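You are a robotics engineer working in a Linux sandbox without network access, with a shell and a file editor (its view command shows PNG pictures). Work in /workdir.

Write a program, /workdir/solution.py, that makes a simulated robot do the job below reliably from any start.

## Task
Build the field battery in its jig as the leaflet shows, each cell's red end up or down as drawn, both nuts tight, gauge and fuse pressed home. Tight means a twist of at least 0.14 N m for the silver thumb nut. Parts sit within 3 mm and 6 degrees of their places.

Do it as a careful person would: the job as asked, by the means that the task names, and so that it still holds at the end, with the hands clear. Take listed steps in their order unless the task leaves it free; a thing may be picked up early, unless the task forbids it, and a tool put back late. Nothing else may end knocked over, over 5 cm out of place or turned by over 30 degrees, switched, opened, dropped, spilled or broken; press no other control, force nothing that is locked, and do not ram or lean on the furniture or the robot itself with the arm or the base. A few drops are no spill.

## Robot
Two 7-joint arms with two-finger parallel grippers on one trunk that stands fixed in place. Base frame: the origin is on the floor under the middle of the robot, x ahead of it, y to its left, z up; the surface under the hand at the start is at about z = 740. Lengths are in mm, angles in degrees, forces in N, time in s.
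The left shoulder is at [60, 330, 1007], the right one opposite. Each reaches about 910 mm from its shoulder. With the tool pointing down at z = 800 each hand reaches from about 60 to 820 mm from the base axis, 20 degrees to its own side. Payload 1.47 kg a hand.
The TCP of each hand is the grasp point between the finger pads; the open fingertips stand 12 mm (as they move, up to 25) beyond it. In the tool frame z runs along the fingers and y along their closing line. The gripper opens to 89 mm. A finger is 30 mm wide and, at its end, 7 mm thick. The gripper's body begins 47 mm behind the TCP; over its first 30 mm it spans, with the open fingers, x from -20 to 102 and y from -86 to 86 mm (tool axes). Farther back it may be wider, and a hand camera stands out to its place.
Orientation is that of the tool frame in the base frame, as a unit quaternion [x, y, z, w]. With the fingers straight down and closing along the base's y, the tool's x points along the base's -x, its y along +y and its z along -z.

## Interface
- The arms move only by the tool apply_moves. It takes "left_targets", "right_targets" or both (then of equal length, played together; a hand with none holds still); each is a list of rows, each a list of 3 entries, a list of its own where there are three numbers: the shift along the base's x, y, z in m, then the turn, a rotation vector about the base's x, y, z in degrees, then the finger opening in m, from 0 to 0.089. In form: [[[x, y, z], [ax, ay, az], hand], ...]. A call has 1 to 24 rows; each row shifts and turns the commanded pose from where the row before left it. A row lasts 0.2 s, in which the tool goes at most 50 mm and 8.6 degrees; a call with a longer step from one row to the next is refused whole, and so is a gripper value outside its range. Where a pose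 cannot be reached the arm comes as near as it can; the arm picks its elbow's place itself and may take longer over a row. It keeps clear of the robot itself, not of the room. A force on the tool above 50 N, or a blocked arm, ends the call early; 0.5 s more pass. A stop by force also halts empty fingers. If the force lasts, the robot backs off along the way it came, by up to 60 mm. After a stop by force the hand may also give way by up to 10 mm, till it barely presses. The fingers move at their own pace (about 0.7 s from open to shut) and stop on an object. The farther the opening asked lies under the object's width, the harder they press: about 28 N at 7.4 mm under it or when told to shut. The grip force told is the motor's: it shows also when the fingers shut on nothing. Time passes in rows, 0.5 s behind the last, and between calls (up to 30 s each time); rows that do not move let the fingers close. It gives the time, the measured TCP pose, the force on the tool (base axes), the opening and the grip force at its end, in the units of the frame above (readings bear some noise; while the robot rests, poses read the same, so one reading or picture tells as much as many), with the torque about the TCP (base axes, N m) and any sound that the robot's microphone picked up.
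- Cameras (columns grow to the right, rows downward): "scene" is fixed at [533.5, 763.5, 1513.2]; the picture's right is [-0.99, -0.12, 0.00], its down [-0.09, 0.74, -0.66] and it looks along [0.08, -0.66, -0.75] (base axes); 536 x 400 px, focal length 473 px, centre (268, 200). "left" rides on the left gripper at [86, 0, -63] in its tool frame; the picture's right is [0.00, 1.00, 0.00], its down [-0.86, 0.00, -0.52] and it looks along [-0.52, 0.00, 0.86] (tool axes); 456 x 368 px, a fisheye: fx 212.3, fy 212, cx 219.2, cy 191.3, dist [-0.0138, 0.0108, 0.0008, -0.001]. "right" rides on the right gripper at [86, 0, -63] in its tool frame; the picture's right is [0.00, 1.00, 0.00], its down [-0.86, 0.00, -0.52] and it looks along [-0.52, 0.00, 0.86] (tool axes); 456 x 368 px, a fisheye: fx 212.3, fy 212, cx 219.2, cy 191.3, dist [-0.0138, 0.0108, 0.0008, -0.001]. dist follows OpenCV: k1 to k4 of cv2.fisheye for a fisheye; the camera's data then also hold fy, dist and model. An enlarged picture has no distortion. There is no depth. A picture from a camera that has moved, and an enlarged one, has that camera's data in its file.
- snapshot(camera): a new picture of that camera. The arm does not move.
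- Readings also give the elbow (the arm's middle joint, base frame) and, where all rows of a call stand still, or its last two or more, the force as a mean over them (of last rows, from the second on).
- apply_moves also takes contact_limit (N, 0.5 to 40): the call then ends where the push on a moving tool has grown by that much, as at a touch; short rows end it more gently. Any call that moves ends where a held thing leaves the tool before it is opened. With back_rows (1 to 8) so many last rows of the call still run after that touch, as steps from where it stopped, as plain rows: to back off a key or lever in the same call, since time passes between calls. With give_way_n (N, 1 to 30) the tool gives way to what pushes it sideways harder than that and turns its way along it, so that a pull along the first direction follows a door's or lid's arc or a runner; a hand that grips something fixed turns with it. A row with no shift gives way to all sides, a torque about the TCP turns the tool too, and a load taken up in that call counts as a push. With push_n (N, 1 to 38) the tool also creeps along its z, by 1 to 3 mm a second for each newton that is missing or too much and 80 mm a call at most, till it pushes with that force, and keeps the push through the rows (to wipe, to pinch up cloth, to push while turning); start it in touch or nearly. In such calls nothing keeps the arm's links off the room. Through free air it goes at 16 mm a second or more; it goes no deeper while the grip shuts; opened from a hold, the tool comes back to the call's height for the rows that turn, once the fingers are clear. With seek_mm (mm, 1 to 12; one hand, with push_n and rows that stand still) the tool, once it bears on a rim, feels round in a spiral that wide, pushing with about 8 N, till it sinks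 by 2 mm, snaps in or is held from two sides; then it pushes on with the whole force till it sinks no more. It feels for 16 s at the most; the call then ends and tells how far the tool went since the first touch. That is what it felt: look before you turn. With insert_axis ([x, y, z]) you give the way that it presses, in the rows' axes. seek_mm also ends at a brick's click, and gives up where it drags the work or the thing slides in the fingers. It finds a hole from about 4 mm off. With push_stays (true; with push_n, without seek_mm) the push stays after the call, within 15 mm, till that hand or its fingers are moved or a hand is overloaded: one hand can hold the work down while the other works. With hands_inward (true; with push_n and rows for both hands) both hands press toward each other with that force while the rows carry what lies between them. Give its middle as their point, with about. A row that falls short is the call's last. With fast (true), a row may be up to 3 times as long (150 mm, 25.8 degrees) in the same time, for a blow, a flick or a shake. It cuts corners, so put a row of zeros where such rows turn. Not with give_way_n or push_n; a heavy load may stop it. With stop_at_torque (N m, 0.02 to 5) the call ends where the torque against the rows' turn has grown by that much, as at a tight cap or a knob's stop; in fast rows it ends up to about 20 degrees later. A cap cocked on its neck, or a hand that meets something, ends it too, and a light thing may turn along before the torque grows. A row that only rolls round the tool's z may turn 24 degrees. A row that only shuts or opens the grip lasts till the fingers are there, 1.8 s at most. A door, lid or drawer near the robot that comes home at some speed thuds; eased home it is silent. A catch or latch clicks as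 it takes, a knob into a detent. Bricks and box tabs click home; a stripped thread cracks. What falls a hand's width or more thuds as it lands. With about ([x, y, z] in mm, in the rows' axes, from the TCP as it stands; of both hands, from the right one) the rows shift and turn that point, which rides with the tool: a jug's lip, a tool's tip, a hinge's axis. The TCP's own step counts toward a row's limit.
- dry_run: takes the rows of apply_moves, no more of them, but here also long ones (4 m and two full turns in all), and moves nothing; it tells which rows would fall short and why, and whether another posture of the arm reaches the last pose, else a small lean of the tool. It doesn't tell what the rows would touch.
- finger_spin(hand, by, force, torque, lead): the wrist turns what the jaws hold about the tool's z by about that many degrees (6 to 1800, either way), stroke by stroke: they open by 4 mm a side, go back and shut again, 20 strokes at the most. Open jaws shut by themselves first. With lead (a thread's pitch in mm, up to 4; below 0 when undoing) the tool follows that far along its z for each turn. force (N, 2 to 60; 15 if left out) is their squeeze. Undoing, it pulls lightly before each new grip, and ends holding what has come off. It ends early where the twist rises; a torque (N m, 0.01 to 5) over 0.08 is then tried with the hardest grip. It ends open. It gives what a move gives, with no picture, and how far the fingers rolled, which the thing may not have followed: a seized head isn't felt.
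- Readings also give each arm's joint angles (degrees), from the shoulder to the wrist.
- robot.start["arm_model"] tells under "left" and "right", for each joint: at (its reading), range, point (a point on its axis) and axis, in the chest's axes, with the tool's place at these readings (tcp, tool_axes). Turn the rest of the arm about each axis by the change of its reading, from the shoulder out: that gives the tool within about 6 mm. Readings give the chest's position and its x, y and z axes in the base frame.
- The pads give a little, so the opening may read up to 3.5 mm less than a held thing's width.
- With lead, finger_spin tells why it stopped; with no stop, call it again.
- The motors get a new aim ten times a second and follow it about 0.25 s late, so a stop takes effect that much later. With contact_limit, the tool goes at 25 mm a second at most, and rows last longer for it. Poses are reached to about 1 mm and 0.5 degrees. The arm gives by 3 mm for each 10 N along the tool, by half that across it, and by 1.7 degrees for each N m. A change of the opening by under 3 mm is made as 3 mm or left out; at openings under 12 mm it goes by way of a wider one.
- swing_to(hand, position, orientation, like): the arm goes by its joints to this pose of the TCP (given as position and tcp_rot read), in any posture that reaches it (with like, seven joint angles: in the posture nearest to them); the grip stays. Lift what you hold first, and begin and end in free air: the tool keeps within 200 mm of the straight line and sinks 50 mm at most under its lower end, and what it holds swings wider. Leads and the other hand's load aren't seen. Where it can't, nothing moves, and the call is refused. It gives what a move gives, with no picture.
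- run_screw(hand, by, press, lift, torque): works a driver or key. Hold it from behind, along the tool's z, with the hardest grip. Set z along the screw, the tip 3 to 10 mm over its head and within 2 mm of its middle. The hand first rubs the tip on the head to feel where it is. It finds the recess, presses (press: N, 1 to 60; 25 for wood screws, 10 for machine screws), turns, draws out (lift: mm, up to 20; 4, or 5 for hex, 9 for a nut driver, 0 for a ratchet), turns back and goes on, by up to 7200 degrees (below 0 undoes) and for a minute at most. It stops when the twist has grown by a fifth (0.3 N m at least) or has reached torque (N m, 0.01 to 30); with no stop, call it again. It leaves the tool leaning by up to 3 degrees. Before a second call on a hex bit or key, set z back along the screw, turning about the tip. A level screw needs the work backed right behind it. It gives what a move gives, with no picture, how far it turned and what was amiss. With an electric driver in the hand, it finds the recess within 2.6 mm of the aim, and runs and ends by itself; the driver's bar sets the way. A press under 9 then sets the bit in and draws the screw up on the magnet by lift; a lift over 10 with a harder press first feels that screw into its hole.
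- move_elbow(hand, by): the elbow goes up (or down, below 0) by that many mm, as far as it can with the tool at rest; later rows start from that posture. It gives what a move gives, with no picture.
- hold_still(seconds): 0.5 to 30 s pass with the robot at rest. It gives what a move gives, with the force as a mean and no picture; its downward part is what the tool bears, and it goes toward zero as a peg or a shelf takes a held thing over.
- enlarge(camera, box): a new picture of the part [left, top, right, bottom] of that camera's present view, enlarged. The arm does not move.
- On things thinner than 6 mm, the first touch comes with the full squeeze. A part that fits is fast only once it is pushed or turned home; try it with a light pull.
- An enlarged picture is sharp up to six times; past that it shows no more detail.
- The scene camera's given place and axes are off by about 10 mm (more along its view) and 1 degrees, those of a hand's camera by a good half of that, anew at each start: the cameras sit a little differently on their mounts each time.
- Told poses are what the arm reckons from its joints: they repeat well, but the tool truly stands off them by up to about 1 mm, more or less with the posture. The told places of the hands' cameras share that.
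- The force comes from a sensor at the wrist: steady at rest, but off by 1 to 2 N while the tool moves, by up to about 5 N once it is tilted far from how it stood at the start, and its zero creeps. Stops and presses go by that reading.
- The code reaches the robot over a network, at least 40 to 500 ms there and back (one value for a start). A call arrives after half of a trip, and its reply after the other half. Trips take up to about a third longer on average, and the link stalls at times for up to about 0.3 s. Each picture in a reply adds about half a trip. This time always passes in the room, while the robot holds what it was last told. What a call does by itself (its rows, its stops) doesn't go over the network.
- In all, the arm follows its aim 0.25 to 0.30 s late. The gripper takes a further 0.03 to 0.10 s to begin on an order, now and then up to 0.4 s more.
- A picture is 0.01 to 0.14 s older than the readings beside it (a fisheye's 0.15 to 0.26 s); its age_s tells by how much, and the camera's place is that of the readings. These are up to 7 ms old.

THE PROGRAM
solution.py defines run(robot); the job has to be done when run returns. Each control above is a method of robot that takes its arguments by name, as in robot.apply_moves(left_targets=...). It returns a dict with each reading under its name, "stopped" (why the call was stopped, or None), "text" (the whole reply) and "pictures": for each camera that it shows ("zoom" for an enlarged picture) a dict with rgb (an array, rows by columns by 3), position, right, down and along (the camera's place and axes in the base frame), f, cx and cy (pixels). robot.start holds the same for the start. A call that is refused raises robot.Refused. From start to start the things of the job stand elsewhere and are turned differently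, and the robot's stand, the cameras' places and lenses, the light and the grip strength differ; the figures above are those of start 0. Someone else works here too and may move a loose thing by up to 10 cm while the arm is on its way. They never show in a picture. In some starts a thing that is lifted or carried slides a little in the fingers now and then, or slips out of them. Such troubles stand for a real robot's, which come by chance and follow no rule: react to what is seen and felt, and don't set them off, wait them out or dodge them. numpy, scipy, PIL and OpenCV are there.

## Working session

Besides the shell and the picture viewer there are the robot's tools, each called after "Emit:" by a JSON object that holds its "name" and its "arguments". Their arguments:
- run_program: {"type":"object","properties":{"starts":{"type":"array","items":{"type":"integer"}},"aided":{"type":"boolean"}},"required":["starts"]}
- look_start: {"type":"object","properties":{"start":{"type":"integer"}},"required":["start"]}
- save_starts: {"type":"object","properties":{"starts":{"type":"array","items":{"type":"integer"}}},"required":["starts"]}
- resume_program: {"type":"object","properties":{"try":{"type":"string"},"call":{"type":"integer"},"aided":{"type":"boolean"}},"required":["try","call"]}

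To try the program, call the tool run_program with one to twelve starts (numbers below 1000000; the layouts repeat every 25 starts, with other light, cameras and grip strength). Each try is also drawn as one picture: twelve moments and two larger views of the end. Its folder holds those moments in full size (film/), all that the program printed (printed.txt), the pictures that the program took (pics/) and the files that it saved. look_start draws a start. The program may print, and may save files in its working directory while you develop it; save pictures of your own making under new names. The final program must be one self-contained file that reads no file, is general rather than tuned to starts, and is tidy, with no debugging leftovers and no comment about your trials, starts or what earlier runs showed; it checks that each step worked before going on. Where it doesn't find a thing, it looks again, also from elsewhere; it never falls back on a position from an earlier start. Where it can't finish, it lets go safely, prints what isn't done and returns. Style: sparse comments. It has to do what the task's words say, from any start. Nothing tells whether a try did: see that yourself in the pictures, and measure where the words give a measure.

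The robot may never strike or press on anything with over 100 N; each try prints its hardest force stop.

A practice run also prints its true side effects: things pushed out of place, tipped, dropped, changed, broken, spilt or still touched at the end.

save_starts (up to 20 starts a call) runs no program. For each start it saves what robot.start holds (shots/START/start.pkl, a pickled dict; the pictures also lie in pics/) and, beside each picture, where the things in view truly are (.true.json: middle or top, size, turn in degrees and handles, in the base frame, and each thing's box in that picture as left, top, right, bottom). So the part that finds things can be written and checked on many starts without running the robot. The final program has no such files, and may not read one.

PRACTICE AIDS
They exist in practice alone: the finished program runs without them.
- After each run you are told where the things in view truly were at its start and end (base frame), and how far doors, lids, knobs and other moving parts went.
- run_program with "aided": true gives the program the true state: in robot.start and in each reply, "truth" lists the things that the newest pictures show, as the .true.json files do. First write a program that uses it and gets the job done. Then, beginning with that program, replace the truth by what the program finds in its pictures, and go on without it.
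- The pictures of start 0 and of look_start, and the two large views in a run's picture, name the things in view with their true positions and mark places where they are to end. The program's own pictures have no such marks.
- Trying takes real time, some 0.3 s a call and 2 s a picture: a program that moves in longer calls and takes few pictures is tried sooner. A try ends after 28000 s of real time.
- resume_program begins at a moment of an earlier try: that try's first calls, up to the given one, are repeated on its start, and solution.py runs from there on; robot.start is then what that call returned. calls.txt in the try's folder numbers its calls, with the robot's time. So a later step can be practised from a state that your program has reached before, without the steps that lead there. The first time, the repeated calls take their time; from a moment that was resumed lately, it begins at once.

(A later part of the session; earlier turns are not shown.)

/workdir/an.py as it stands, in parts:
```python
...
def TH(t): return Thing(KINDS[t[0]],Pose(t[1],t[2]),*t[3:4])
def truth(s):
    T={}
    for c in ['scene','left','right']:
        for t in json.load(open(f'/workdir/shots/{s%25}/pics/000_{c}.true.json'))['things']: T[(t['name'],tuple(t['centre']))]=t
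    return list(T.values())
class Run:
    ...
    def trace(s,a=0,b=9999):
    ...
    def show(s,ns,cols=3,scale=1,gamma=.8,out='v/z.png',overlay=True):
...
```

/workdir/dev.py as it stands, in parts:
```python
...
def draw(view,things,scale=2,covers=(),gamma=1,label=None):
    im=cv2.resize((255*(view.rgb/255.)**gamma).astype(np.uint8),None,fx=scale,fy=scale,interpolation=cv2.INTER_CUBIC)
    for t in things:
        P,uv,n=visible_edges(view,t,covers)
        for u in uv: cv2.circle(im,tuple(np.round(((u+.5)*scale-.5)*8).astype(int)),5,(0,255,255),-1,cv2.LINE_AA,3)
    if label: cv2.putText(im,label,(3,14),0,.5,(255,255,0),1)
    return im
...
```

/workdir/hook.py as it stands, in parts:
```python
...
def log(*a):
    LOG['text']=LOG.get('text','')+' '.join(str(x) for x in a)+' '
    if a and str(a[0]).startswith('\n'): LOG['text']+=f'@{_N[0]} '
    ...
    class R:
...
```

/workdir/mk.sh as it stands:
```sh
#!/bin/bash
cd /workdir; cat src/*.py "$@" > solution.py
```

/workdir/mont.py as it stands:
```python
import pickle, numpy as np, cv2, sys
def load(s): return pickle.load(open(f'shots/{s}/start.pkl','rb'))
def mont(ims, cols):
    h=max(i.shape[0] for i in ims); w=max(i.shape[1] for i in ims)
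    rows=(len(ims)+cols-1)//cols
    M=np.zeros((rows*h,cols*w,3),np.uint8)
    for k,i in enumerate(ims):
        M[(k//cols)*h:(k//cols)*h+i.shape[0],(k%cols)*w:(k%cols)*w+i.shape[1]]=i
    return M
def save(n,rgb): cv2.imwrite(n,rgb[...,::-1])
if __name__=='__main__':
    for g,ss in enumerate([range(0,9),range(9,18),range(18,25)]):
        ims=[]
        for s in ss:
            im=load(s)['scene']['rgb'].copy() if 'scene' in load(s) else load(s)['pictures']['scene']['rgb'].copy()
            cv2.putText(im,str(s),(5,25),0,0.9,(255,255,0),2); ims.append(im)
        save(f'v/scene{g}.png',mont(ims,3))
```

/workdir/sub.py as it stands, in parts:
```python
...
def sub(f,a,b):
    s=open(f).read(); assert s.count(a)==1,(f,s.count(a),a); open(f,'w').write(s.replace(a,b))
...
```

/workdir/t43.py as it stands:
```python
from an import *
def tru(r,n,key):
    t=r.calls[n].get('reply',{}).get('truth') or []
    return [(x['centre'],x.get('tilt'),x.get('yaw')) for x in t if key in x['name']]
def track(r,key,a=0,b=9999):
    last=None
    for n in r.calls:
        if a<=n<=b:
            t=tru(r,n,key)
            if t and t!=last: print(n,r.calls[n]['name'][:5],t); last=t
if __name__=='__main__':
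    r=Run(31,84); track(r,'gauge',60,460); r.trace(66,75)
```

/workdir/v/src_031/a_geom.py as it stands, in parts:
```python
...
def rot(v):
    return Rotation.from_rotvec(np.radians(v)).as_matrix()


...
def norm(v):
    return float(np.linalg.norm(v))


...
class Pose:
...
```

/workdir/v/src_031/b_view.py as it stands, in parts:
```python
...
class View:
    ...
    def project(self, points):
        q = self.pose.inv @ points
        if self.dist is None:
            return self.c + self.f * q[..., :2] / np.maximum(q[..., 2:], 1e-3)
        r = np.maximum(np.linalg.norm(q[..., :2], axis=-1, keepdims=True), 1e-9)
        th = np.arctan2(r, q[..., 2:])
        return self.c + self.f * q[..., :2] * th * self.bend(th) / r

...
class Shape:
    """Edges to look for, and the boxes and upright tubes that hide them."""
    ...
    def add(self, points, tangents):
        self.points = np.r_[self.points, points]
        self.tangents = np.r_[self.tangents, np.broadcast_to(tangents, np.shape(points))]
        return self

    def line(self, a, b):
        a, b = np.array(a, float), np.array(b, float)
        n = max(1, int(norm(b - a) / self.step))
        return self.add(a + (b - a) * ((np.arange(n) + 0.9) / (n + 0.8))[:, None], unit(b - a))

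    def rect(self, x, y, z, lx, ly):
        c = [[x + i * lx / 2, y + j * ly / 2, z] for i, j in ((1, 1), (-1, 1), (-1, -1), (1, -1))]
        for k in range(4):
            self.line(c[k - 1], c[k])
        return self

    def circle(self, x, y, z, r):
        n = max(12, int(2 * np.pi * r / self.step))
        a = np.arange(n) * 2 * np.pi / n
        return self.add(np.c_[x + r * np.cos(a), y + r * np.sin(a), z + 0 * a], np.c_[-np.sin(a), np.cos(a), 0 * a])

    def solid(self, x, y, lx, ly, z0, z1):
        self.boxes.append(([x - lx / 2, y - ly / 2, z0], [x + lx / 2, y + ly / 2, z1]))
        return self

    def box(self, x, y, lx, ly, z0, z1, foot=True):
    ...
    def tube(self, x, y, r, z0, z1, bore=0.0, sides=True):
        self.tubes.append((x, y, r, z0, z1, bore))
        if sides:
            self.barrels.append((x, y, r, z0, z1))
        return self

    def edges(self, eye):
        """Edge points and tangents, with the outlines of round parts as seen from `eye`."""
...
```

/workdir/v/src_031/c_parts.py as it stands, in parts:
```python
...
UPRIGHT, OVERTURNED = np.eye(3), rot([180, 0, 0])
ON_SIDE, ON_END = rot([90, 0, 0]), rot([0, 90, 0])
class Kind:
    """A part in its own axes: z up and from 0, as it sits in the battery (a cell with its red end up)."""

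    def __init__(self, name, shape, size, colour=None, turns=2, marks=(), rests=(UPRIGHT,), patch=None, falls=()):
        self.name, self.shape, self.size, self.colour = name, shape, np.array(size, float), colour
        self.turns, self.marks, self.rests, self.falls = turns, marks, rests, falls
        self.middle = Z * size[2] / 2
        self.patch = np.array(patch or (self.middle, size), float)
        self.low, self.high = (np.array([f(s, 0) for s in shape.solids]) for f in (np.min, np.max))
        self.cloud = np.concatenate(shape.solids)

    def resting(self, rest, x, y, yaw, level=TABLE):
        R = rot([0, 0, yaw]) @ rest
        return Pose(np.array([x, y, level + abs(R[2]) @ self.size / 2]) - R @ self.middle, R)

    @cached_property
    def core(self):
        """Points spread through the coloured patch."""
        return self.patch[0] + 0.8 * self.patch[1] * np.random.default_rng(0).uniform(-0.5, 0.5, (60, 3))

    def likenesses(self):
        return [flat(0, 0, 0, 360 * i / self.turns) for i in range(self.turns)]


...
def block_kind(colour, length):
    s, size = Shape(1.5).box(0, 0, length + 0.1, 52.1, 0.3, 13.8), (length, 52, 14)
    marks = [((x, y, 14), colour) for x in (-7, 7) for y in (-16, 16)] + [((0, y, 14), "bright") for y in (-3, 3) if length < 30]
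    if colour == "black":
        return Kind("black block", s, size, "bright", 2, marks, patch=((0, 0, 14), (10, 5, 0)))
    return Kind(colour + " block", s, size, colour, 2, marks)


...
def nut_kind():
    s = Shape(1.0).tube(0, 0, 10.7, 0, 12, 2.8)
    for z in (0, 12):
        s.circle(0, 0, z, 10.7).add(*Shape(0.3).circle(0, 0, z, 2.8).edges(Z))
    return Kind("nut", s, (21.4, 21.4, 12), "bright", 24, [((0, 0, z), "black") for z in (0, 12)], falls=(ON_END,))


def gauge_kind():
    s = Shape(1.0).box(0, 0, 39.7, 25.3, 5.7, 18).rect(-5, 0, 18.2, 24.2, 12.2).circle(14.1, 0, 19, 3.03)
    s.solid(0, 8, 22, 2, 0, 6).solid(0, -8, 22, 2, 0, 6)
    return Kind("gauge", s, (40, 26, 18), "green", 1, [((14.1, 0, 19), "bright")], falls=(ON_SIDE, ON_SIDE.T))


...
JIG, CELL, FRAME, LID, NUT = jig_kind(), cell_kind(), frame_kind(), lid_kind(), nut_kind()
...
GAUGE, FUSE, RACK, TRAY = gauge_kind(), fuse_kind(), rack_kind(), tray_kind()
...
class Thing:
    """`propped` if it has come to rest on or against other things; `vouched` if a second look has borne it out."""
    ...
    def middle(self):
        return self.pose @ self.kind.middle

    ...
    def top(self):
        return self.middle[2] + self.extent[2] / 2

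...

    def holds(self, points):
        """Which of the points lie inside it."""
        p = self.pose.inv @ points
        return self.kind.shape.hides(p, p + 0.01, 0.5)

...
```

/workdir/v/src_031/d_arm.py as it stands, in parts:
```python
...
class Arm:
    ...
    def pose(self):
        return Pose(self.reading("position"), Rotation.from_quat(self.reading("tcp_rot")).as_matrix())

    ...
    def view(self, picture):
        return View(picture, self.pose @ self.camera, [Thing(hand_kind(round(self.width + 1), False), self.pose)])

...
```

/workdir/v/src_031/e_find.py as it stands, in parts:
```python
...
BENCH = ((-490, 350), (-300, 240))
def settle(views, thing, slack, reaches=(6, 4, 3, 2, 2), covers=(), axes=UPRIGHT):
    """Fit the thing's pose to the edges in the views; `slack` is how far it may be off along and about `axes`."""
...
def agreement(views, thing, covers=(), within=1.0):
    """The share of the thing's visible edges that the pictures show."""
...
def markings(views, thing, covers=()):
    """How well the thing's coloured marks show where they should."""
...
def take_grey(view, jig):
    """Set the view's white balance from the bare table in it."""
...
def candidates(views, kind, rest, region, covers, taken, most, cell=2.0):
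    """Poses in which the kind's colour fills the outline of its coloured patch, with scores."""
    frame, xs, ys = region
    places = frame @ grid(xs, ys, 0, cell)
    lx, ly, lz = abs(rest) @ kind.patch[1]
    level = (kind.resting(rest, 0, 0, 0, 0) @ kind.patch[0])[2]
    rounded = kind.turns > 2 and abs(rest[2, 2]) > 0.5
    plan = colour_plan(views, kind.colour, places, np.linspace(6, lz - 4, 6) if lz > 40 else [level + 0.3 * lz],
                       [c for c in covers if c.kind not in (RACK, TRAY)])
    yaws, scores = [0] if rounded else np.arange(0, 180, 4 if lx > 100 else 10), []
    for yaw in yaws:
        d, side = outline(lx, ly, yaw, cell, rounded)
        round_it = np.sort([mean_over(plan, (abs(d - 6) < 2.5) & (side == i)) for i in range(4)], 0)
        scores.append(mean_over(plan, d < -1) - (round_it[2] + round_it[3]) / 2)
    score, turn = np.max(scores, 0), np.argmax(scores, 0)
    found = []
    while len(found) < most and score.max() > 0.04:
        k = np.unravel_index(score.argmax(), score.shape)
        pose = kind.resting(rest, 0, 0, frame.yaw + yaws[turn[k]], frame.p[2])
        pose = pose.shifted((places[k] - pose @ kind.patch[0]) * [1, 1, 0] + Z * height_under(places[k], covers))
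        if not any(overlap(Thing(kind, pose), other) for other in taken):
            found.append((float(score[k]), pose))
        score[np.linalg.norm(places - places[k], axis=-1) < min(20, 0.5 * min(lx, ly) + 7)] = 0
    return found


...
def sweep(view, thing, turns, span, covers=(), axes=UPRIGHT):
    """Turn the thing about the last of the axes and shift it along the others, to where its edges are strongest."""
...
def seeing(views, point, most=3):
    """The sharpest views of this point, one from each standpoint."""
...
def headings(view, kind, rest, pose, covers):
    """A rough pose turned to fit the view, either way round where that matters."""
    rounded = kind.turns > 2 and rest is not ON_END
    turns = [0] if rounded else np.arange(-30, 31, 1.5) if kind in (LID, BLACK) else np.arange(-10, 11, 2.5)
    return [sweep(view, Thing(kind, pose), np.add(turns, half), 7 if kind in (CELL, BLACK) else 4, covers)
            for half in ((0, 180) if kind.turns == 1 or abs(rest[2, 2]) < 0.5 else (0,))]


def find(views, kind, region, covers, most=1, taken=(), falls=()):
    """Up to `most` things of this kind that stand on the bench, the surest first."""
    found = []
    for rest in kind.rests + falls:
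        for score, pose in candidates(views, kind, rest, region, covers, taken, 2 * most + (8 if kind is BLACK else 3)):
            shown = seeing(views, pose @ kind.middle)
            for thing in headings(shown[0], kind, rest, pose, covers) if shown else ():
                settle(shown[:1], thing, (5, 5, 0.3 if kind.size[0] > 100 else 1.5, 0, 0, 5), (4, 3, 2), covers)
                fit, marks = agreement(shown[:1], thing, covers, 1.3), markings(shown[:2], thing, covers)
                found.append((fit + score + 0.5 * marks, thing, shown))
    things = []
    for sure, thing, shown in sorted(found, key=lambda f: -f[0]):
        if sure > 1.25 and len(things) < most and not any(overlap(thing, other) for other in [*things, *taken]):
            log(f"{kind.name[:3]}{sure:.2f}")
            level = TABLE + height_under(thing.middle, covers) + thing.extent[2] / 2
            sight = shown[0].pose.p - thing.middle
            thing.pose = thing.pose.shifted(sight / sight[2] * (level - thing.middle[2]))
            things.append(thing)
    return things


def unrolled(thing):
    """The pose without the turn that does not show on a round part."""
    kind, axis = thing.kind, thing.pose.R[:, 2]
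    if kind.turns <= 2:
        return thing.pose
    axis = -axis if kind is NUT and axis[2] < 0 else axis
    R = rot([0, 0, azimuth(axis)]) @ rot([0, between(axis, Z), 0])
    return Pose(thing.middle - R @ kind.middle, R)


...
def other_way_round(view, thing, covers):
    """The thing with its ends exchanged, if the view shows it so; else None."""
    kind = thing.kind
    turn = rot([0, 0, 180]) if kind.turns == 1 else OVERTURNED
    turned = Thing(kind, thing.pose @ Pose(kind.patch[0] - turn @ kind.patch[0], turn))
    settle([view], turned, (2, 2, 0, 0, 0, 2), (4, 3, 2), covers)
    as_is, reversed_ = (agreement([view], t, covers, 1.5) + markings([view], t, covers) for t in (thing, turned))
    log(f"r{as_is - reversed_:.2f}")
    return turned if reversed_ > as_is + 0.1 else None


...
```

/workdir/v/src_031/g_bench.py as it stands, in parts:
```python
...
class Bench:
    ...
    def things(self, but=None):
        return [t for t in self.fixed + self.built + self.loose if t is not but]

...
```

```bash
cd /workdir; cat > t47.py <<'E'
from t43 import *
# where the truth shows overturned or tipped parts
for d in sorted(glob.glob('/workdir/runs/028_*')+glob.glob('/workdir/runs/03*')):
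    r=Run(int(d[-11:-8]),int(d.split('start')[-1])); seen={}
    for n in r.V:
        for x in r.calls[n].get('reply',{}).get('truth') or []:
            if 'cell' not in x['name'] and 'fuse' not in x['name'] and x['tilt']>60 and x['centre'][2]<860: seen.setdefault((x['name'],x['tilt']>135),[]).append(n)
    if seen: print(d[-11:],{k:(v[:8],len(v)) for k,v in seen.items()})
r=Run(31,76); print([n for n in r.V if 436<n<467])
r.show([441,443,448,459,461,466],cols=3,scale=.7,overlay=False) if all(n in r.V for n in (441,443,448,459,461,466)) else None
E
python t47.py | cut -c1-320
```

```text
030_start37 {('orange frame', True): ([512, 514, 519, 521, 523, 528, 569, 571], 100)}
030_start44 {('red contact block', True): ([608, 610, 612, 614, 616, 618, 620, 623], 246)}
031_start76 {('silver thumb nut', True): ([453, 455, 457, 459, 461, 466, 513, 554], 41), ('silver thumb nut', False): ([994, 996, 998], 3)}
[437, 439, 441, 443, 448, 453, 455, 457, 459, 461, 466]
```

```bash
cd /workdir; cat > t48.py <<'E'
from t43 import *
def crop(r,n,p,half,label=''):
    v=r.view(n); p=np.array(p,float); uv=v.project(p); px=half*v.f[0]/norm(p-v.pose.p)
    M=np.array([[150/px,0,150-uv[0]*150/px],[0,150/px,150-uv[1]*150/px]])
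    im=cv2.warpAffine(v.rgb,M,(300,300),flags=cv2.INTER_CUBIC); im=(255*(im/255.)**.8).astype(np.uint8)[...,::-1].copy()
    cv2.putText(im,f'{n}{label}',(3,14),0,.5,(0,255,255),1); return im
if __name__=='__main__':
    r=Run(31,76); ims=[crop(r,n,(321,611,746),18,' up') for n in (439,441,443)]+[crop(r,n,(444,542,746),18,' over') for n in (457,459,461)]
    r=Run(30,44); p=tru(r,610,'red')[0][0]; print(tru(r,610,'red')); ims+=[crop(r,n,p,40) for n in (608,610)]
    r=Run(31,84); print([n for n in r.V if 74<n<80],[n for n in r.V if 380<n<440]); print(r.log['text'].split('pick blue')[1][:200]); p=[t for t in truth(84) if 'blue' in t['name']][0]['centre']; ims+=[crop(r,n,np.add(p,[0,0,14]),45) for n in (76,78)]
    ims+=[crop(Run(31,76),n,(444,542,746),18,' over') for n in (453,455)]
    cv2.imwrite('v/z.png',np.vstack([np.hstack(ims[i:i+4]) for i in (0,4,8)]))
E
python t48.py
```

```text
[([513.0, -95.0, 747.0], 180, 81.0)]
[76, 78] [381, 387, 389, 391, 396, 400, 402, 408, 410, 412, 414, 419, 423, 425, 431, 437, 439]
 block left 6.8 tilt 30 @408 s0.97 s0.67 s0.69 s0.74 m0.96 a0.85 m0.94 a0.86 in -3.6 end 1.1 s0.62 
pick black block right 5.1 tilt 10 @431 s0.97 s0.97 s0.96 s0.91 m0.81 a0.92 m0.85 a0.79 in -3.6 end 
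```

View /workdir/v/z.png

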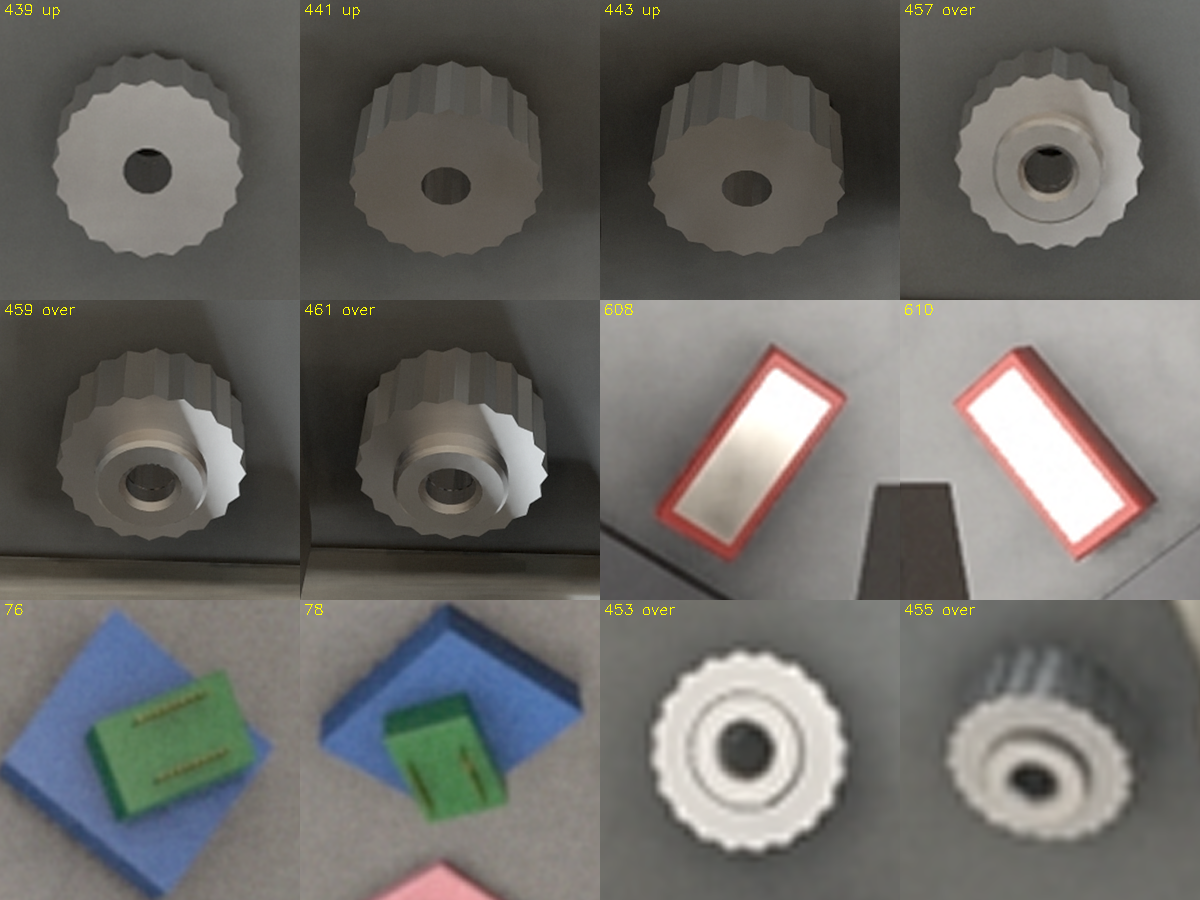

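```bash
cd /workdir; cat > t44.py <<'E'
from t43 import *
r=Run(31,73); r.trace(376,386); print([ (f['at'],TH(f['after']).middle.round(1).tolist()) for f in r.fits if 364<f['at']<384][:6])
# nut shape
import itertools
S=[]
r=Run(31,76)
for n in (439,441,443,457,459,461,453,455):
    v=r.view(n); t=min(tru(r,n,'nut'),key=lambda t:t[0][2]); S.append((v,t[0],t[1]>90))
def nk(rc,hc,R,cham):
    s=Shape(1.0).tube(0,0,R,hc,12,2.8).tube(0,0,rc,0,hc,2.8,False)
    s.circle(0,0,12,R).circle(0,0,hc,R).circle(0,0,0,rc)
    s.add(*Shape(0.3).circle(0,0,12,2.8).edges(Z)).add(*Shape(0.5).circle(0,0,0,cham).edges(Z))
    return Kind('nut',s,(21.4,21.4,12),'bright',24)
def sc(K,over=None):
    o=[]
    for v,c,ov in S:
        t=Thing(K,K.resting(OVERTURNED if (ov if over is None else over) else UPRIGHT,c[0],c[1],0)); sweep(v,t,[0],4); settle([v],t,(5,5,0,0,0,0),(6,4,3,2)); o.append(agreement([v],t,(),2))
    return np.round(o,2)
print('old',sc(NUT))
for a in [(6,3,10.7,3.3),(5.7,3,10.7,3.3),(6,3.5,10.7,3.3),(6,4,10.7,3.3),(6,2.5,10.7,3.3),(5.7,3.5,10.7,3.5),(5.7,3.5,10.7,2.8),(5.7,3,10.5,3.3),(5.7,3,10.9,3.3)]: print(a,sc(nk(*a)))
K=nk(5.7,3,10.7,3.3); print('up',sc(K,False),'over',sc(K,True))
E
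python t44.py | cut -c1-220
```

```text
376 apply r 1 d=0.0,0.0,0.0 w=0 g=53  > 487.5,2.1,771.3 F=-0.4,0.1,-0.3 M=-0.01,-0.05,0.00 w=65.2 g=27.8 
377 apply r 2 d=0.0,0.0,0.0 w=0 g=53  > 487.5,2.0,771.3 F=-0.4,0.1,-0.1 M=0.00,-0.05,0.00 w=65.2 g=27.9 
378 enlarge
379 apply r 3 d=0.0,0.0,20.0 w=0 g=53  > 487.7,2.3,791.6 F=-0.2,0.0,-1.2 M=0.01,-0.02,0.00 w=65.2 g=28.1 
380 apply r 6 d=0.2,0.1,101.9 w=0 g=53  > 487.6,2.6,893.2 F=-0.4,0.0,-1.2 M=0.00,-0.06,0.00 w=65.2 g=27.8 
381 apply r 4 d=1.2,5.6,0.0 w=3 g=53  > 489.0,7.3,893.2 F=-0.6,0.1,-1.4 M=-0.01,-0.08,0.00 w=65.2 g=28.0 
382 enlarge
383 apply r 5 d=-0.0,0.2,-96.9 w=0 g=53  > 488.7,8.1,796.2 F=-0.3,0.0,-1.1 M=0.00,-0.04,0.00 w=65.2 g=27.8 
384 apply r 13 d=0.0,0.0,-31.9 w=0 g=53 {'contact_limit': 5} > 488.7,8.1,771.4 F=-0.3,0.1,-0.6 M=0.01,-0.03,0.00 w=65.2 g=27.5 stopped in row 13 (right hand): the force on the tool changed by as mu
385 apply r 1 d=0.0,0.0,0.0 w=0 g=81  > 488.9,7.9,771.4 F=-0.1,0.0,-0.5 M=0.00,-0.01,0.00 w=80.8 g=0.1 
386 apply r 7 d=0.2,-0.2,121.8 w=0 g=81  > 488.5,8.0,893.0 F=-0.5,-0.1,-0.6 M=0.02,-0.06,0.00 w=80.8 g=0.0 
[(369, [486.6, 1.5, 759.1]), (371, [487.0, 2.5, 760.1]), (373, [487.2, 2.3, 759.9]), (378, [487.1, 1.3, 759.0]), (382, [488.2, 6.3, 883.4]), (382, [487.9, 6.1, 882.2])]
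old [0.93 0.65 0.68 0.76 0.59 0.62 0.92 0.94]
(6, 3, 10.7, 3.3) [0.97 0.64 0.7  0.96 0.68 0.65 0.94 0.92]
(5.7, 3, 10.7, 3.3) [0.97 0.64 0.7  0.84 0.51 0.6  0.94 0.92]
(6, 3.5, 10.7, 3.3) [0.94 0.62 0.67 0.92 0.59 0.59 0.96 0.93]
(6, 4, 10.7, 3.3) [0.91 0.58 0.61 0.87 0.49 0.49 0.96 0.92]
(6, 2.5, 10.7, 3.3) [0.96 0.66 0.72 0.95 0.64 0.63 0.94 0.92]
(5.7, 3.5, 10.7, 3.5) [0.94 0.62 0.67 0.89 0.59 0.58 0.94 0.92]
(5.7, 3.5, 10.7, 2.8) [0.95 0.62 0.67 0.89 0.55 0.52 0.93 0.91]
(5.7, 3, 10.5, 3.3) [0.79 0.6  0.64 0.74 0.52 0.54 0.93 0.92]
(5.7, 3, 10.9, 3.3) [0.82 0.74 0.75 0.79 0.62 0.55 0.94 0.92]
up [0.97 0.64 0.7  0.79 0.59 0.49 0.97 0.93] over [0.57 0.21 0.29 0.84 0.51 0.6  0.94 0.92]
```

```bash
cd /workdir; cat sub.py; cat > e1.py <<'E'
from sub import *
sub(P,'''    """A part in its own axes: z up and from 0, as it sits in the battery (a cell with its red end up)."""

    def __init__(self, name, shape, size, colour=None, turns=2, marks=(), rests=(UPRIGHT,), patch=None, falls=()):
        self.name, self.shape, self.size, self.colour = name, shape, np.array(size, float), colour
        self.turns, self.marks, self.rests, self.falls = turns, marks, rests, falls
''','''    """A part in its own axes: z up and from 0, as it sits in the battery (a cell with its red end up).

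    `rests` are the attitudes it is worked from; one that has `sides` may also fall on these or on its top.
    """

    def __init__(self, name, shape, size, colour=None, turns=2, marks=(), rests=(UPRIGHT,), patch=None, sides=()):
        self.name, self.shape, self.size, self.colour = name, shape, np.array(size, float), colour
        self.turns, self.marks, self.rests, self.sides = turns, marks, rests, sides
        self.falls = (*sides, OVERTURNED) if sides else ()
''')
sub(P,'''    s, size = Shape(1.5).box(0, 0, length + 0.1, 52.1, 0.3, 13.8), (length, 52, 14)
''','''    s = Shape(1.5).box(0, 0, length + 0.1, 52.1, 0.3, 13.8).rect(0, 0, 0, length - 6, 46)
    size, sides = (length, 52, 14), (ON_END, ON_END.T)
''')
sub(P,'''    if colour == "black":
        return Kind("black block", s, size, "bright", 2, marks, patch=((0, 0, 14), (10, 5, 0)))
    return Kind(colour + " block", s, size, colour, 2, marks)
''','''    marks += [((x, y, 0), "bright" if colour == "black" else "grey") for x in (-5, 5) for y in (-16, 16)]
    if colour == "black":
        return Kind("black block", s, size, "bright", 2, marks, patch=((0, 0, 14), (10, 5, 0)), sides=sides)
    return Kind(colour + " block", s, size, colour, 2, marks, sides=sides)
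''')
sub(P,'''    s = Shape(1.0).tube(0, 0, 10.7, 0, 12, 2.8)
    for z in (0, 12):
        s.circle(0, 0, z, 10.7).add(*Shape(0.3).circle(0, 0, z, 2.8).edges(Z))
    return Kind("nut", s, (21.4, 21.4, 12), "bright", 24, [((0, 0, z), "black") for z in (0, 12)], falls=(ON_END,))
''','''    s = Shape(1.0).tube(0, 0, 10.7, 2.8, 12, 2.8).tube(0, 0, 6, 0, 2.8, 2.8, False)
    s.circle(0, 0, 2.8, 10.7).circle(0, 0, 12, 10.7)
    s.add(*Shape(0.3).circle(0, 0, 12, 2.8).edges(Z)).add(*Shape(0.5).circle(0, 0, 0, 3.3).circle(0, 0, 0, 6).edges(Z))
    marks = [((0, 0, z), "black") for z in (0, 12)]
    return Kind("nut", s, (21.4, 21.4, 12), "bright", 24, marks, sides=(ON_SIDE, ON_SIDE.T))
''')
sub(P,'''    s.solid(0, 8, 22, 2, 0, 6).solid(0, -8, 22, 2, 0, 6)
    return Kind("gauge", s, (40, 26, 18), "green", 1, [((14.1, 0, 19), "bright")], falls=(ON_SIDE, ON_SIDE.T))
''','''    for y in (-8, 8):
        s.solid(0, y, 22, 2, 0, 6).line([-10, y, 0], [10, y, 0])
    marks = [((14.1, 0, 19), "bright"), ((-13, 0, 18.2), "black")] + [((x, 0, 5.7), "green") for x in (-14, 0, 14)]
    return Kind("gauge", s, (40, 26, 18), "green", 1, marks, sides=(ON_SIDE, ON_SIDE.T))
''')
sub(P,'''    def holds(self, points):''','''    def lies(self, *rests):
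        """Whether it is about in one of these attitudes."""
        return any(rest[2] @ self.pose.R[2] > 0.7 for rest in rests)

    def holds(self, points):''')
sub(E,'''    rounded = kind.turns > 2 and rest is not ON_END
''','''    rounded = kind.turns > 2 and abs(rest[2, 2]) > 0.5
''')
sub(E,'''    axis = -axis if kind is NUT and axis[2] < 0 else axis
''','')
sub(E,'''    """The thing with its ends exchanged, if the view shows it so; else None."""
    kind = thing.kind
    turn = rot([0, 0, 180]) if kind.turns == 1 else OVERTURNED
    turned = Thing(kind, thing.pose @ Pose(kind.patch[0] - turn @ kind.patch[0], turn))
    settle([view], turned, (2, 2, 0, 0, 0, 2), (4, 3, 2), covers)
    as_is, reversed_ = (agreement([view], t, covers, 1.5) + markings([view], t, covers) for t in (thing, turned))
    log(f"r{as_is - reversed_:.2f}")
    return turned if reversed_ > as_is + 0.1 else None
''','''    """The thing with its ends exchanged or upside down, if the view shows it so; else None."""
    def merit(t):
        return agreement([view], t, covers, 1.5) + markings([view], t, covers)

    kind, pivot = thing.kind, Pose(thing.kind.middle if thing.kind.sides else thing.kind.patch[0])
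    turns = [OVERTURNED] + [rot([0, 0, 180]), rot([0, 180, 0])] * (kind.turns == 1)
    others = [sweep(view, Thing(kind, thing.pose @ Pose(pivot.p, turn) @ pivot.inv), [0], 4, covers) for turn in turns]
    turned = max((settle([view], other, (2, 2, 0, 0, 0, 2), (4, 3, 2), covers) for other in others), key=merit)
    log(f"r{merit(thing) - merit(turned):.2f}")
    return turned if merit(turned) > merit(thing) + 0.1 else None
''')
sub(E,'''                found.append((fit + score + 0.5 * marks, thing, shown))
''','''                found.append((fit + min(score, 1.5 * fit) + 0.5 * marks, thing, shown))
''')
E
python e1.py; ./mk.sh; cat dev.py | head -20
cat > t49.py <<'E'
"first sights of picks: margins of the other-way-round test"
from t43 import *
import collections,sys
M=collections.defaultdict(list)
def merit(v,t,c): return agreement([v],t,c,1.5)+markings([v],t,c)
for d in sorted(glob.glob('/workdir/runs/028_*')+glob.glob('/workdir/runs/03*'))[int(sys.argv[1])::2]:
    r=Run(int(d[-11:-8]),int(d.split('start')[-1])); J=Pose(*r.marks[0]['state']['frame'])
    for m in re.finditer(r'pick ([\w ]+?) (left|right) [^@]*@(\d+)',r.log['text']):
        k,n0=m.group(1),int(m.group(3))
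        if k in('frame','lid') or k=='cell' and n0%3: continue
        f=next((f for f in r.fits if f['at']>n0 and f['after'][0]==k),None)
        if not f or f['after'][3]: continue
        v=take_grey(r.view(f['views'][0]),J); t=TH(f['after']); c=[TH(x) for x in f['covers']]
        sweep(v,t,[0],2,c); settle([v],t,(5,5,0,0,0,5),(6,4,3,2),c); a=agreement([v],t,c,2)
        if a<.45: continue
        import dev; out=[]; dev.log=lambda *a: out.append(a[0])
        other_way_round.__globals__['log']=lambda *a: out.append(a[0])
        other_way_round(v,t,c); M[k].append((float(out[-1][1:]),round(a,2),d[-2:],v.n))
for k,v in M.items(): v.sort(); print(k,len(v),'med',v[len(v)//2][:2],v[:7])
E
sed -i '1a import re' t43.py; (timeout 550 python t49.py 0 > v/a.txt 2>&1 & timeout 550 python t49.py 1 > v/b.txt 2>&1; wait); cat v/a.txt v/b.txt | tr -d "' " | cut -c1-260
```

```text
A,B,P,D,E,F,G,H='src/a_geom.py src/b_view.py src/c_parts.py src/d_arm.py src/e_find.py src/f_plan.py src/g_bench.py src/h_hand.py'.split(); I,J='src/i_nuts.py','src/j_job.py'
def sub(f,a,b):
    s=open(f).read(); assert s.count(a)==1,(f,s.count(a),a); open(f,'w').write(s.replace(a,b))
def cut(f,a,b,new):
    "replace from the start of a up to the start of b"
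    s=open(f).read(); i=s.index(a); j=s.index(b,i+1) if b else len(s); open(f,'w').write(s[:i]+new+s[j:])
import glob,pickle,sys,os,json,time
for f in sorted(glob.glob('/workdir/src/*.py')): exec(compile(open(f).read(),f,'exec'))
def log(*a): print(*a,end=' ')
def note(*a): pass
from mont import mont,save,load
np.set_printoptions(precision=2,suppress=True,linewidth=200)
def rundir(n,s=''): return glob.glob(f'/workdir/runs/{n:03d}*{s}')[0] if s=='' else f'/workdir/runs/{n:03d}_start{s}'
def getlog(n,s=''): return pickle.load(open(rundir(n,s)+'/log.pkl','rb'))
def draw(view,things,scale=2,covers=(),gamma=1,label=None):
    im=cv2.resize((255*(view.rgb/255.)**gamma).astype(np.uint8),None,fx=scale,fy=scale,interpolation=cv2.INTER_CUBIC)
    for t in things:
        P,uv,n=visible_edges(view,t,covers)
        for u in uv: cv2.circle(im,tuple(np.round(((u+.5)*scale-.5)*8).astype(int)),5,(0,255,255),-1,cv2.LINE_AA,3)
    if label: cv2.putText(im,label,(3,14),0,.5,(255,255,0),1)
    return im
def ortho(view,pose,xr,yr,res=0.25):
    xs=np.arange(xr[0],xr[1],res); ys=np.arange(yr[1],yr[0],-res)
    G=np.stack(np.meshgrid(xs,ys),-1); G=np.concatenate([G,0*G[...,:1]],-1)
    return cv2.remap(view.rgb,view.project(pose@G).astype(np.float32),None,cv2.INTER_CUBIC)
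Traceback(mostrecentcalllast):
File"/workdir/t49.py",line12,in<module>
ifnotforf[after][3]:continue
~~~~~~~~~~^^^
IndexError:tupleindexoutofrange
Traceback(mostrecentcalllast):
File"/workdir/t49.py",line12,in<module>
ifnotforf[after][3]:continue
~~~~~~~~~~^^^
IndexError:tupleindexoutofrange
```

```bash
cd /workdir; sed -i "s/f\['after'\]\[3\]:/any(f['after'][3:4]):/" t49.py; (timeout 550 python t49.py 0 > v/a.txt 2>&1 & timeout 550 python t49.py 1 > v/b.txt 2>&1; wait); cat v/a.txt v/b.txt | tr -d "' " | cut -c1-260
```

```text
Traceback(mostrecentcalllast):
File"/workdir/t49.py",line7,in<module>
r=Run(int(d[-11:-8]),int(d.split(start)[-1]));J=Pose(*r.marks[0][state][frame])
~~~~~~~~~~~~~~~~~~~^^^^^^^^^
TypeError:NoneTypeobjectisnotsubscriptable
cell50med(0.37,0.95)[(-0.39,0.72,66,318),(-0.38,0.72,66,324),(-0.11,0.68,66,327),(-0.08,0.67,66,321),(0.11,0.69,90,90),(0.14,0.64,73,308),(0.14,0.95,85,62)]
redblock13med(1.31,0.97)[(-0.73,0.96,44,711),(1.15,0.96,60,360),(1.22,0.96,54,371),(1.26,0.77,92,351),(1.26,0.83,92,342),(1.28,0.96,90,500),(1.31,0.97,68,325)]
blueblock12med(1.34,0.97)[(1.3,0.78,52,448),(1.3,0.8,63,366),(1.31,0.81,63,357),(1.31,0.82,92,374),(1.31,0.98,60,387),(1.31,0.98,90,527),(1.34,0.97,54,395)]
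blackblock12med(1.01,0.97)[(0.8,0.97,90,550),(0.83,0.92,85,506),(0.86,0.97,60,410),(0.94,0.92,44,758),(0.99,0.8,44,780),(0.99,0.97,92,397),(1.01,0.97,54,422)]
nut31med(0.42,0.94)[(-0.19,0.8,76,457),(-0.17,0.61,76,600),(-0.11,0.77,76,637),(-0.08,0.75,76,684),(-0.07,0.8,76,554),(-0.05,0.78,76,504),(-0.05,0.79,76,732)]
gauge10med(0.97,0.98)[(0.29,0.98,92,721),(0.77,0.63,68,713),(0.81,0.98,81,719),(0.86,0.89,63,771),(0.91,0.96,90,921),(0.97,0.98,44,1117),(1.03,0.97,85,876)]
fuse15med(0.26,0.89)[(0.02,0.95,92,785),(0.17,0.96,60,876),(0.21,0.96,92,804),(0.23,0.81,68,793),(0.23,0.85,85,934),(0.23,0.96,44,1178),(0.25,0.92,54,844)]
```

```bash
cd /workdir; sed -i "s/J=Pose(\*r.marks\[0\]\['state'\]\['frame'\])/J=Pose(*[m for m in r.marks if m['state']][0]['state']['frame']) if any(m['state'] for m in r.marks) else None/; s/v\[:7\])/v[:13] if k=='nut' else v[:5])/" t49.py; (timeout 550 python t49.py 0 > v/a.txt 2>&1 & timeout 550 python t49.py 1 > v/b.txt 2>&1; wait); cat v/a.txt | tr -d "' " | cut -c1-260; grep nut v/b.txt | tr -d "' "
```

```text
redblock14med(1.35,0.96)[(1.2,0.96,77,373),(1.21,0.74,67,431),(1.29,0.97,53,338),(1.3,0.96,59,348),(1.31,0.96,74,348)]
blueblock15med(1.38,0.98)[(0.78,0.97,84,410),(1.15,0.76,74,376),(1.31,0.89,77,400),(1.32,0.98,59,371),(1.36,0.98,47,395)]
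blackblock13med(0.99,0.96)[(0.88,0.95,91,383),(0.88,0.96,77,423),(0.91,0.94,67,477),(0.91,0.97,84,437),(0.94,0.97,74,399)]
nut30med(0.46,0.94)[(-0.01,0.95,67,570),(0.06,0.95,67,552),(0.07,0.94,74,451),(0.32,0.93,53,496),(0.38,0.94,53,445),(0.38,0.94,53,472),(0.4,0.92,53,454),(0.4,0.93,64,460),(0.42,0.91,59,495),(0.42,0.97,67,529),(0.43,0.92,47,587),(0.43,0.92,87,458),(0.43,0.94,37
gauge16med(1.1,0.92)[(0.58,0.98,67,820),(0.6,0.94,47,929),(0.87,0.83,37,1060),(0.87,0.98,87,700),(0.91,0.93,53,777)]
fuse12med(0.24,0.94)[(0.03,0.92,67,883),(0.17,0.92,64,909),(0.21,0.94,53,835),(0.22,0.94,87,756),(0.23,0.89,91,831)]
cell47med(0.36,0.97)[(0.17,0.95,71,81),(0.18,0.96,74,59),(0.2,0.83,77,62),(0.23,0.95,67,147),(0.24,0.91,53,264)]
nut31med(0.42,0.94)[(-0.19,0.8,76,457),(-0.17,0.61,76,600),(-0.11,0.77,76,637),(-0.08,0.75,76,684),(-0.07,0.8,76,554),(-0.05,0.78,76,504),(-0.05,0.79,76,732),(0.03,0.64,76,617),(0.17,0.94,92,478),(0.19,0.91,44,848),(0.32,0.91,44,832),(0.33,0.93,63,460),(0.36,0.95,54,474)]
```

```bash
cd /workdir; cat > t50.py <<'E'
from t43 import *
rows=[]
for d in sorted(glob.glob('/workdir/runs/028_*')+glob.glob('/workdir/runs/03*')):
    r=Run(int(d[-11:-8]),int(d.split('start')[-1]))
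    if not any(m['state'] for m in r.marks): continue
    J=Pose(*[m for m in r.marks if m['state']][0]['state']['frame'])
    for m in re.finditer(r'pick (nut) (left|right) [^@]*@(\d+)',r.log['text']):
        k,n0=m.group(1),int(m.group(3))
        f=next((f for f in r.fits if f['at']>n0 and f['after'][0]==k),None)
        if not f: continue
        v=take_grey(r.view(f['views'][0]),J); t=TH(f['after']); c=[TH(x) for x in f['covers']]; o=[]
        for turn in (UPRIGHT,OVERTURNED):
            u=Thing(NUT,t.pose@Pose(NUT.middle,turn)@Pose(-NUT.middle)); sweep(v,u,[0],4,c); settle([v],u,(2,2,0,0,0,2),(4,3,2),c)
            o+=[agreement([v],u,c,1.5),markings([v],u,c)]
        if max(o[0],o[2])>.45: rows.append((round(o[0]-o[2],2),*np.round(o,2).tolist(),d[-2:],v.n,round(v.f[0]/norm(v.pose.p-t.middle),1)))
for x in sorted(rows)[:16]: print(x)
E
python t50.py
```

```text
(-0.19, 0.66, 0.95, 0.86, 0.96, '76', 457, np.float64(5.7))
(-0.18, 0.45, 0.0, 0.64, 0.05, '76', 600, np.float64(8.6))
(-0.11, 0.64, 0.93, 0.75, 0.9, '76', 684, np.float64(5.7))
(-0.11, 0.65, 0.89, 0.76, 0.87, '76', 637, np.float64(5.7))
(-0.08, 0.69, 0.92, 0.77, 0.9, '76', 554, np.float64(5.7))
(-0.07, 0.69, 0.94, 0.76, 0.94, '76', 732, np.float64(5.7))
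(-0.04, 0.69, 0.91, 0.73, 0.91, '76', 504, np.float64(5.7))
(0.1, 0.53, 0.5, 0.43, 0.5, '76', 617, np.float64(8.5))
(0.32, 0.78, 1.0, 0.46, 1.0, '53', 496, np.float64(5.2))
(0.38, 0.83, 0.83, 0.45, 0.88, '63', 460, np.float64(5.6))
(0.4, 0.81, 0.91, 0.4, 0.92, '64', 460, np.float64(5.8))
(0.41, 0.81, 1.0, 0.4, 0.99, '60', 493, np.float64(5.4))
(0.41, 0.81, 1.0, 0.4, 1.0, '53', 472, np.float64(5.6))
(0.42, 0.83, 0.97, 0.4, 0.99, '53', 454, np.float64(5.6))
(0.42, 0.83, 0.98, 0.41, 0.98, '76', 415, np.float64(5.7))
(0.42, 0.85, 1.0, 0.44, 1.0, '67', 529, np.float64(5.6))
```

```bash
cd /workdir; cat > t51.py <<'E'
from t43 import *
r=Run(31,90); print(r.log['text'].split('\npick')[0][100:700])
st=r.marks[0]['state']; J=Pose(*st['frame']); things=[TH(t) for t in st['fixed']]
V=[take_grey(r.view(n),J) for n in r.V if 20<n<=56]; print([v.n for v in V])
for sc,pose in candidates(V,RACK,UPRIGHT,(J,*BENCH),things[:2],[things[0]],5):
    shown=seeing(V,pose@RACK.middle)
    for t in headings(shown[0],RACK,UPRIGHT,pose,things[:2]) if shown else ():
        settle(shown[:1],t,(5,5,1.5,0,0,5),(4,3,2),things[:2])
        print(' ',round(sc,2),[v.n for v in shown],t.pose,[round(agreement([v],t,things[:2],1.3),2) for v in shown],round(markings(shown[:2],t,things[:2]),2))
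for s in (15,):
  for d in glob.glob('runs/02*_start15')[-1:]:
    q=Run(int(d[5:8]),15); print([TH(t).pose for m in q.marks[:1] for t in m['state']['fixed'] if t[0]=='rack'])
sh=seeing(V,np.array([640,220,749.])); save('v/z.png',mont([draw(v,[],1,gamma=.8,label=str(v.n)) for v in sh[:2]],2))
E
python t51.py
```

```text
0.99 [706.4, -21.2, 740.0] [-0.0, -0.0, -102.7] tra2.14 fra1.85 lid1.74 blu2.40 red2.29 gau2.09 fus2.41 cel1.95 cel1.90 cel1.88 cel1.83 cel1.65 cel1.62 cel1.59 cel1.48 bla2.27 nut2.25 nut2.07 
[22, 23, 27, 29, 30, 32, 34, 36, 38, 43, 45, 47, 49, 51, 53, 55]
  0.44 [55, 23] [1001.1, 402.4, 740.1] [0.0, 0.0, -81.9] [0.48, 0.62] 0.5
  0.44 [55, 23] [1000.2, 375.1, 739.7] [-0.0, -0.0, -102.7] [0.32, 0.54] 0.5
  0.44 [55, 23] [971.3, 397.9, 739.6] [0.0, 0.0, -81.7] [0.38, 0.53] 0.5
  0.42 [55, 23] [974.6, 377.4, 739.9] [-0.0, -0.0, -100.0] [0.21, 0.55] 0.5
  0.33 [55, 23] [1013.1, 385.5, 740.1] [-0.0, -0.0, -99.8] [0.26, 0.43] 0.5
[[655.6, 215.1, 740.0] [-0.0, -0.0, -95.6]]
```

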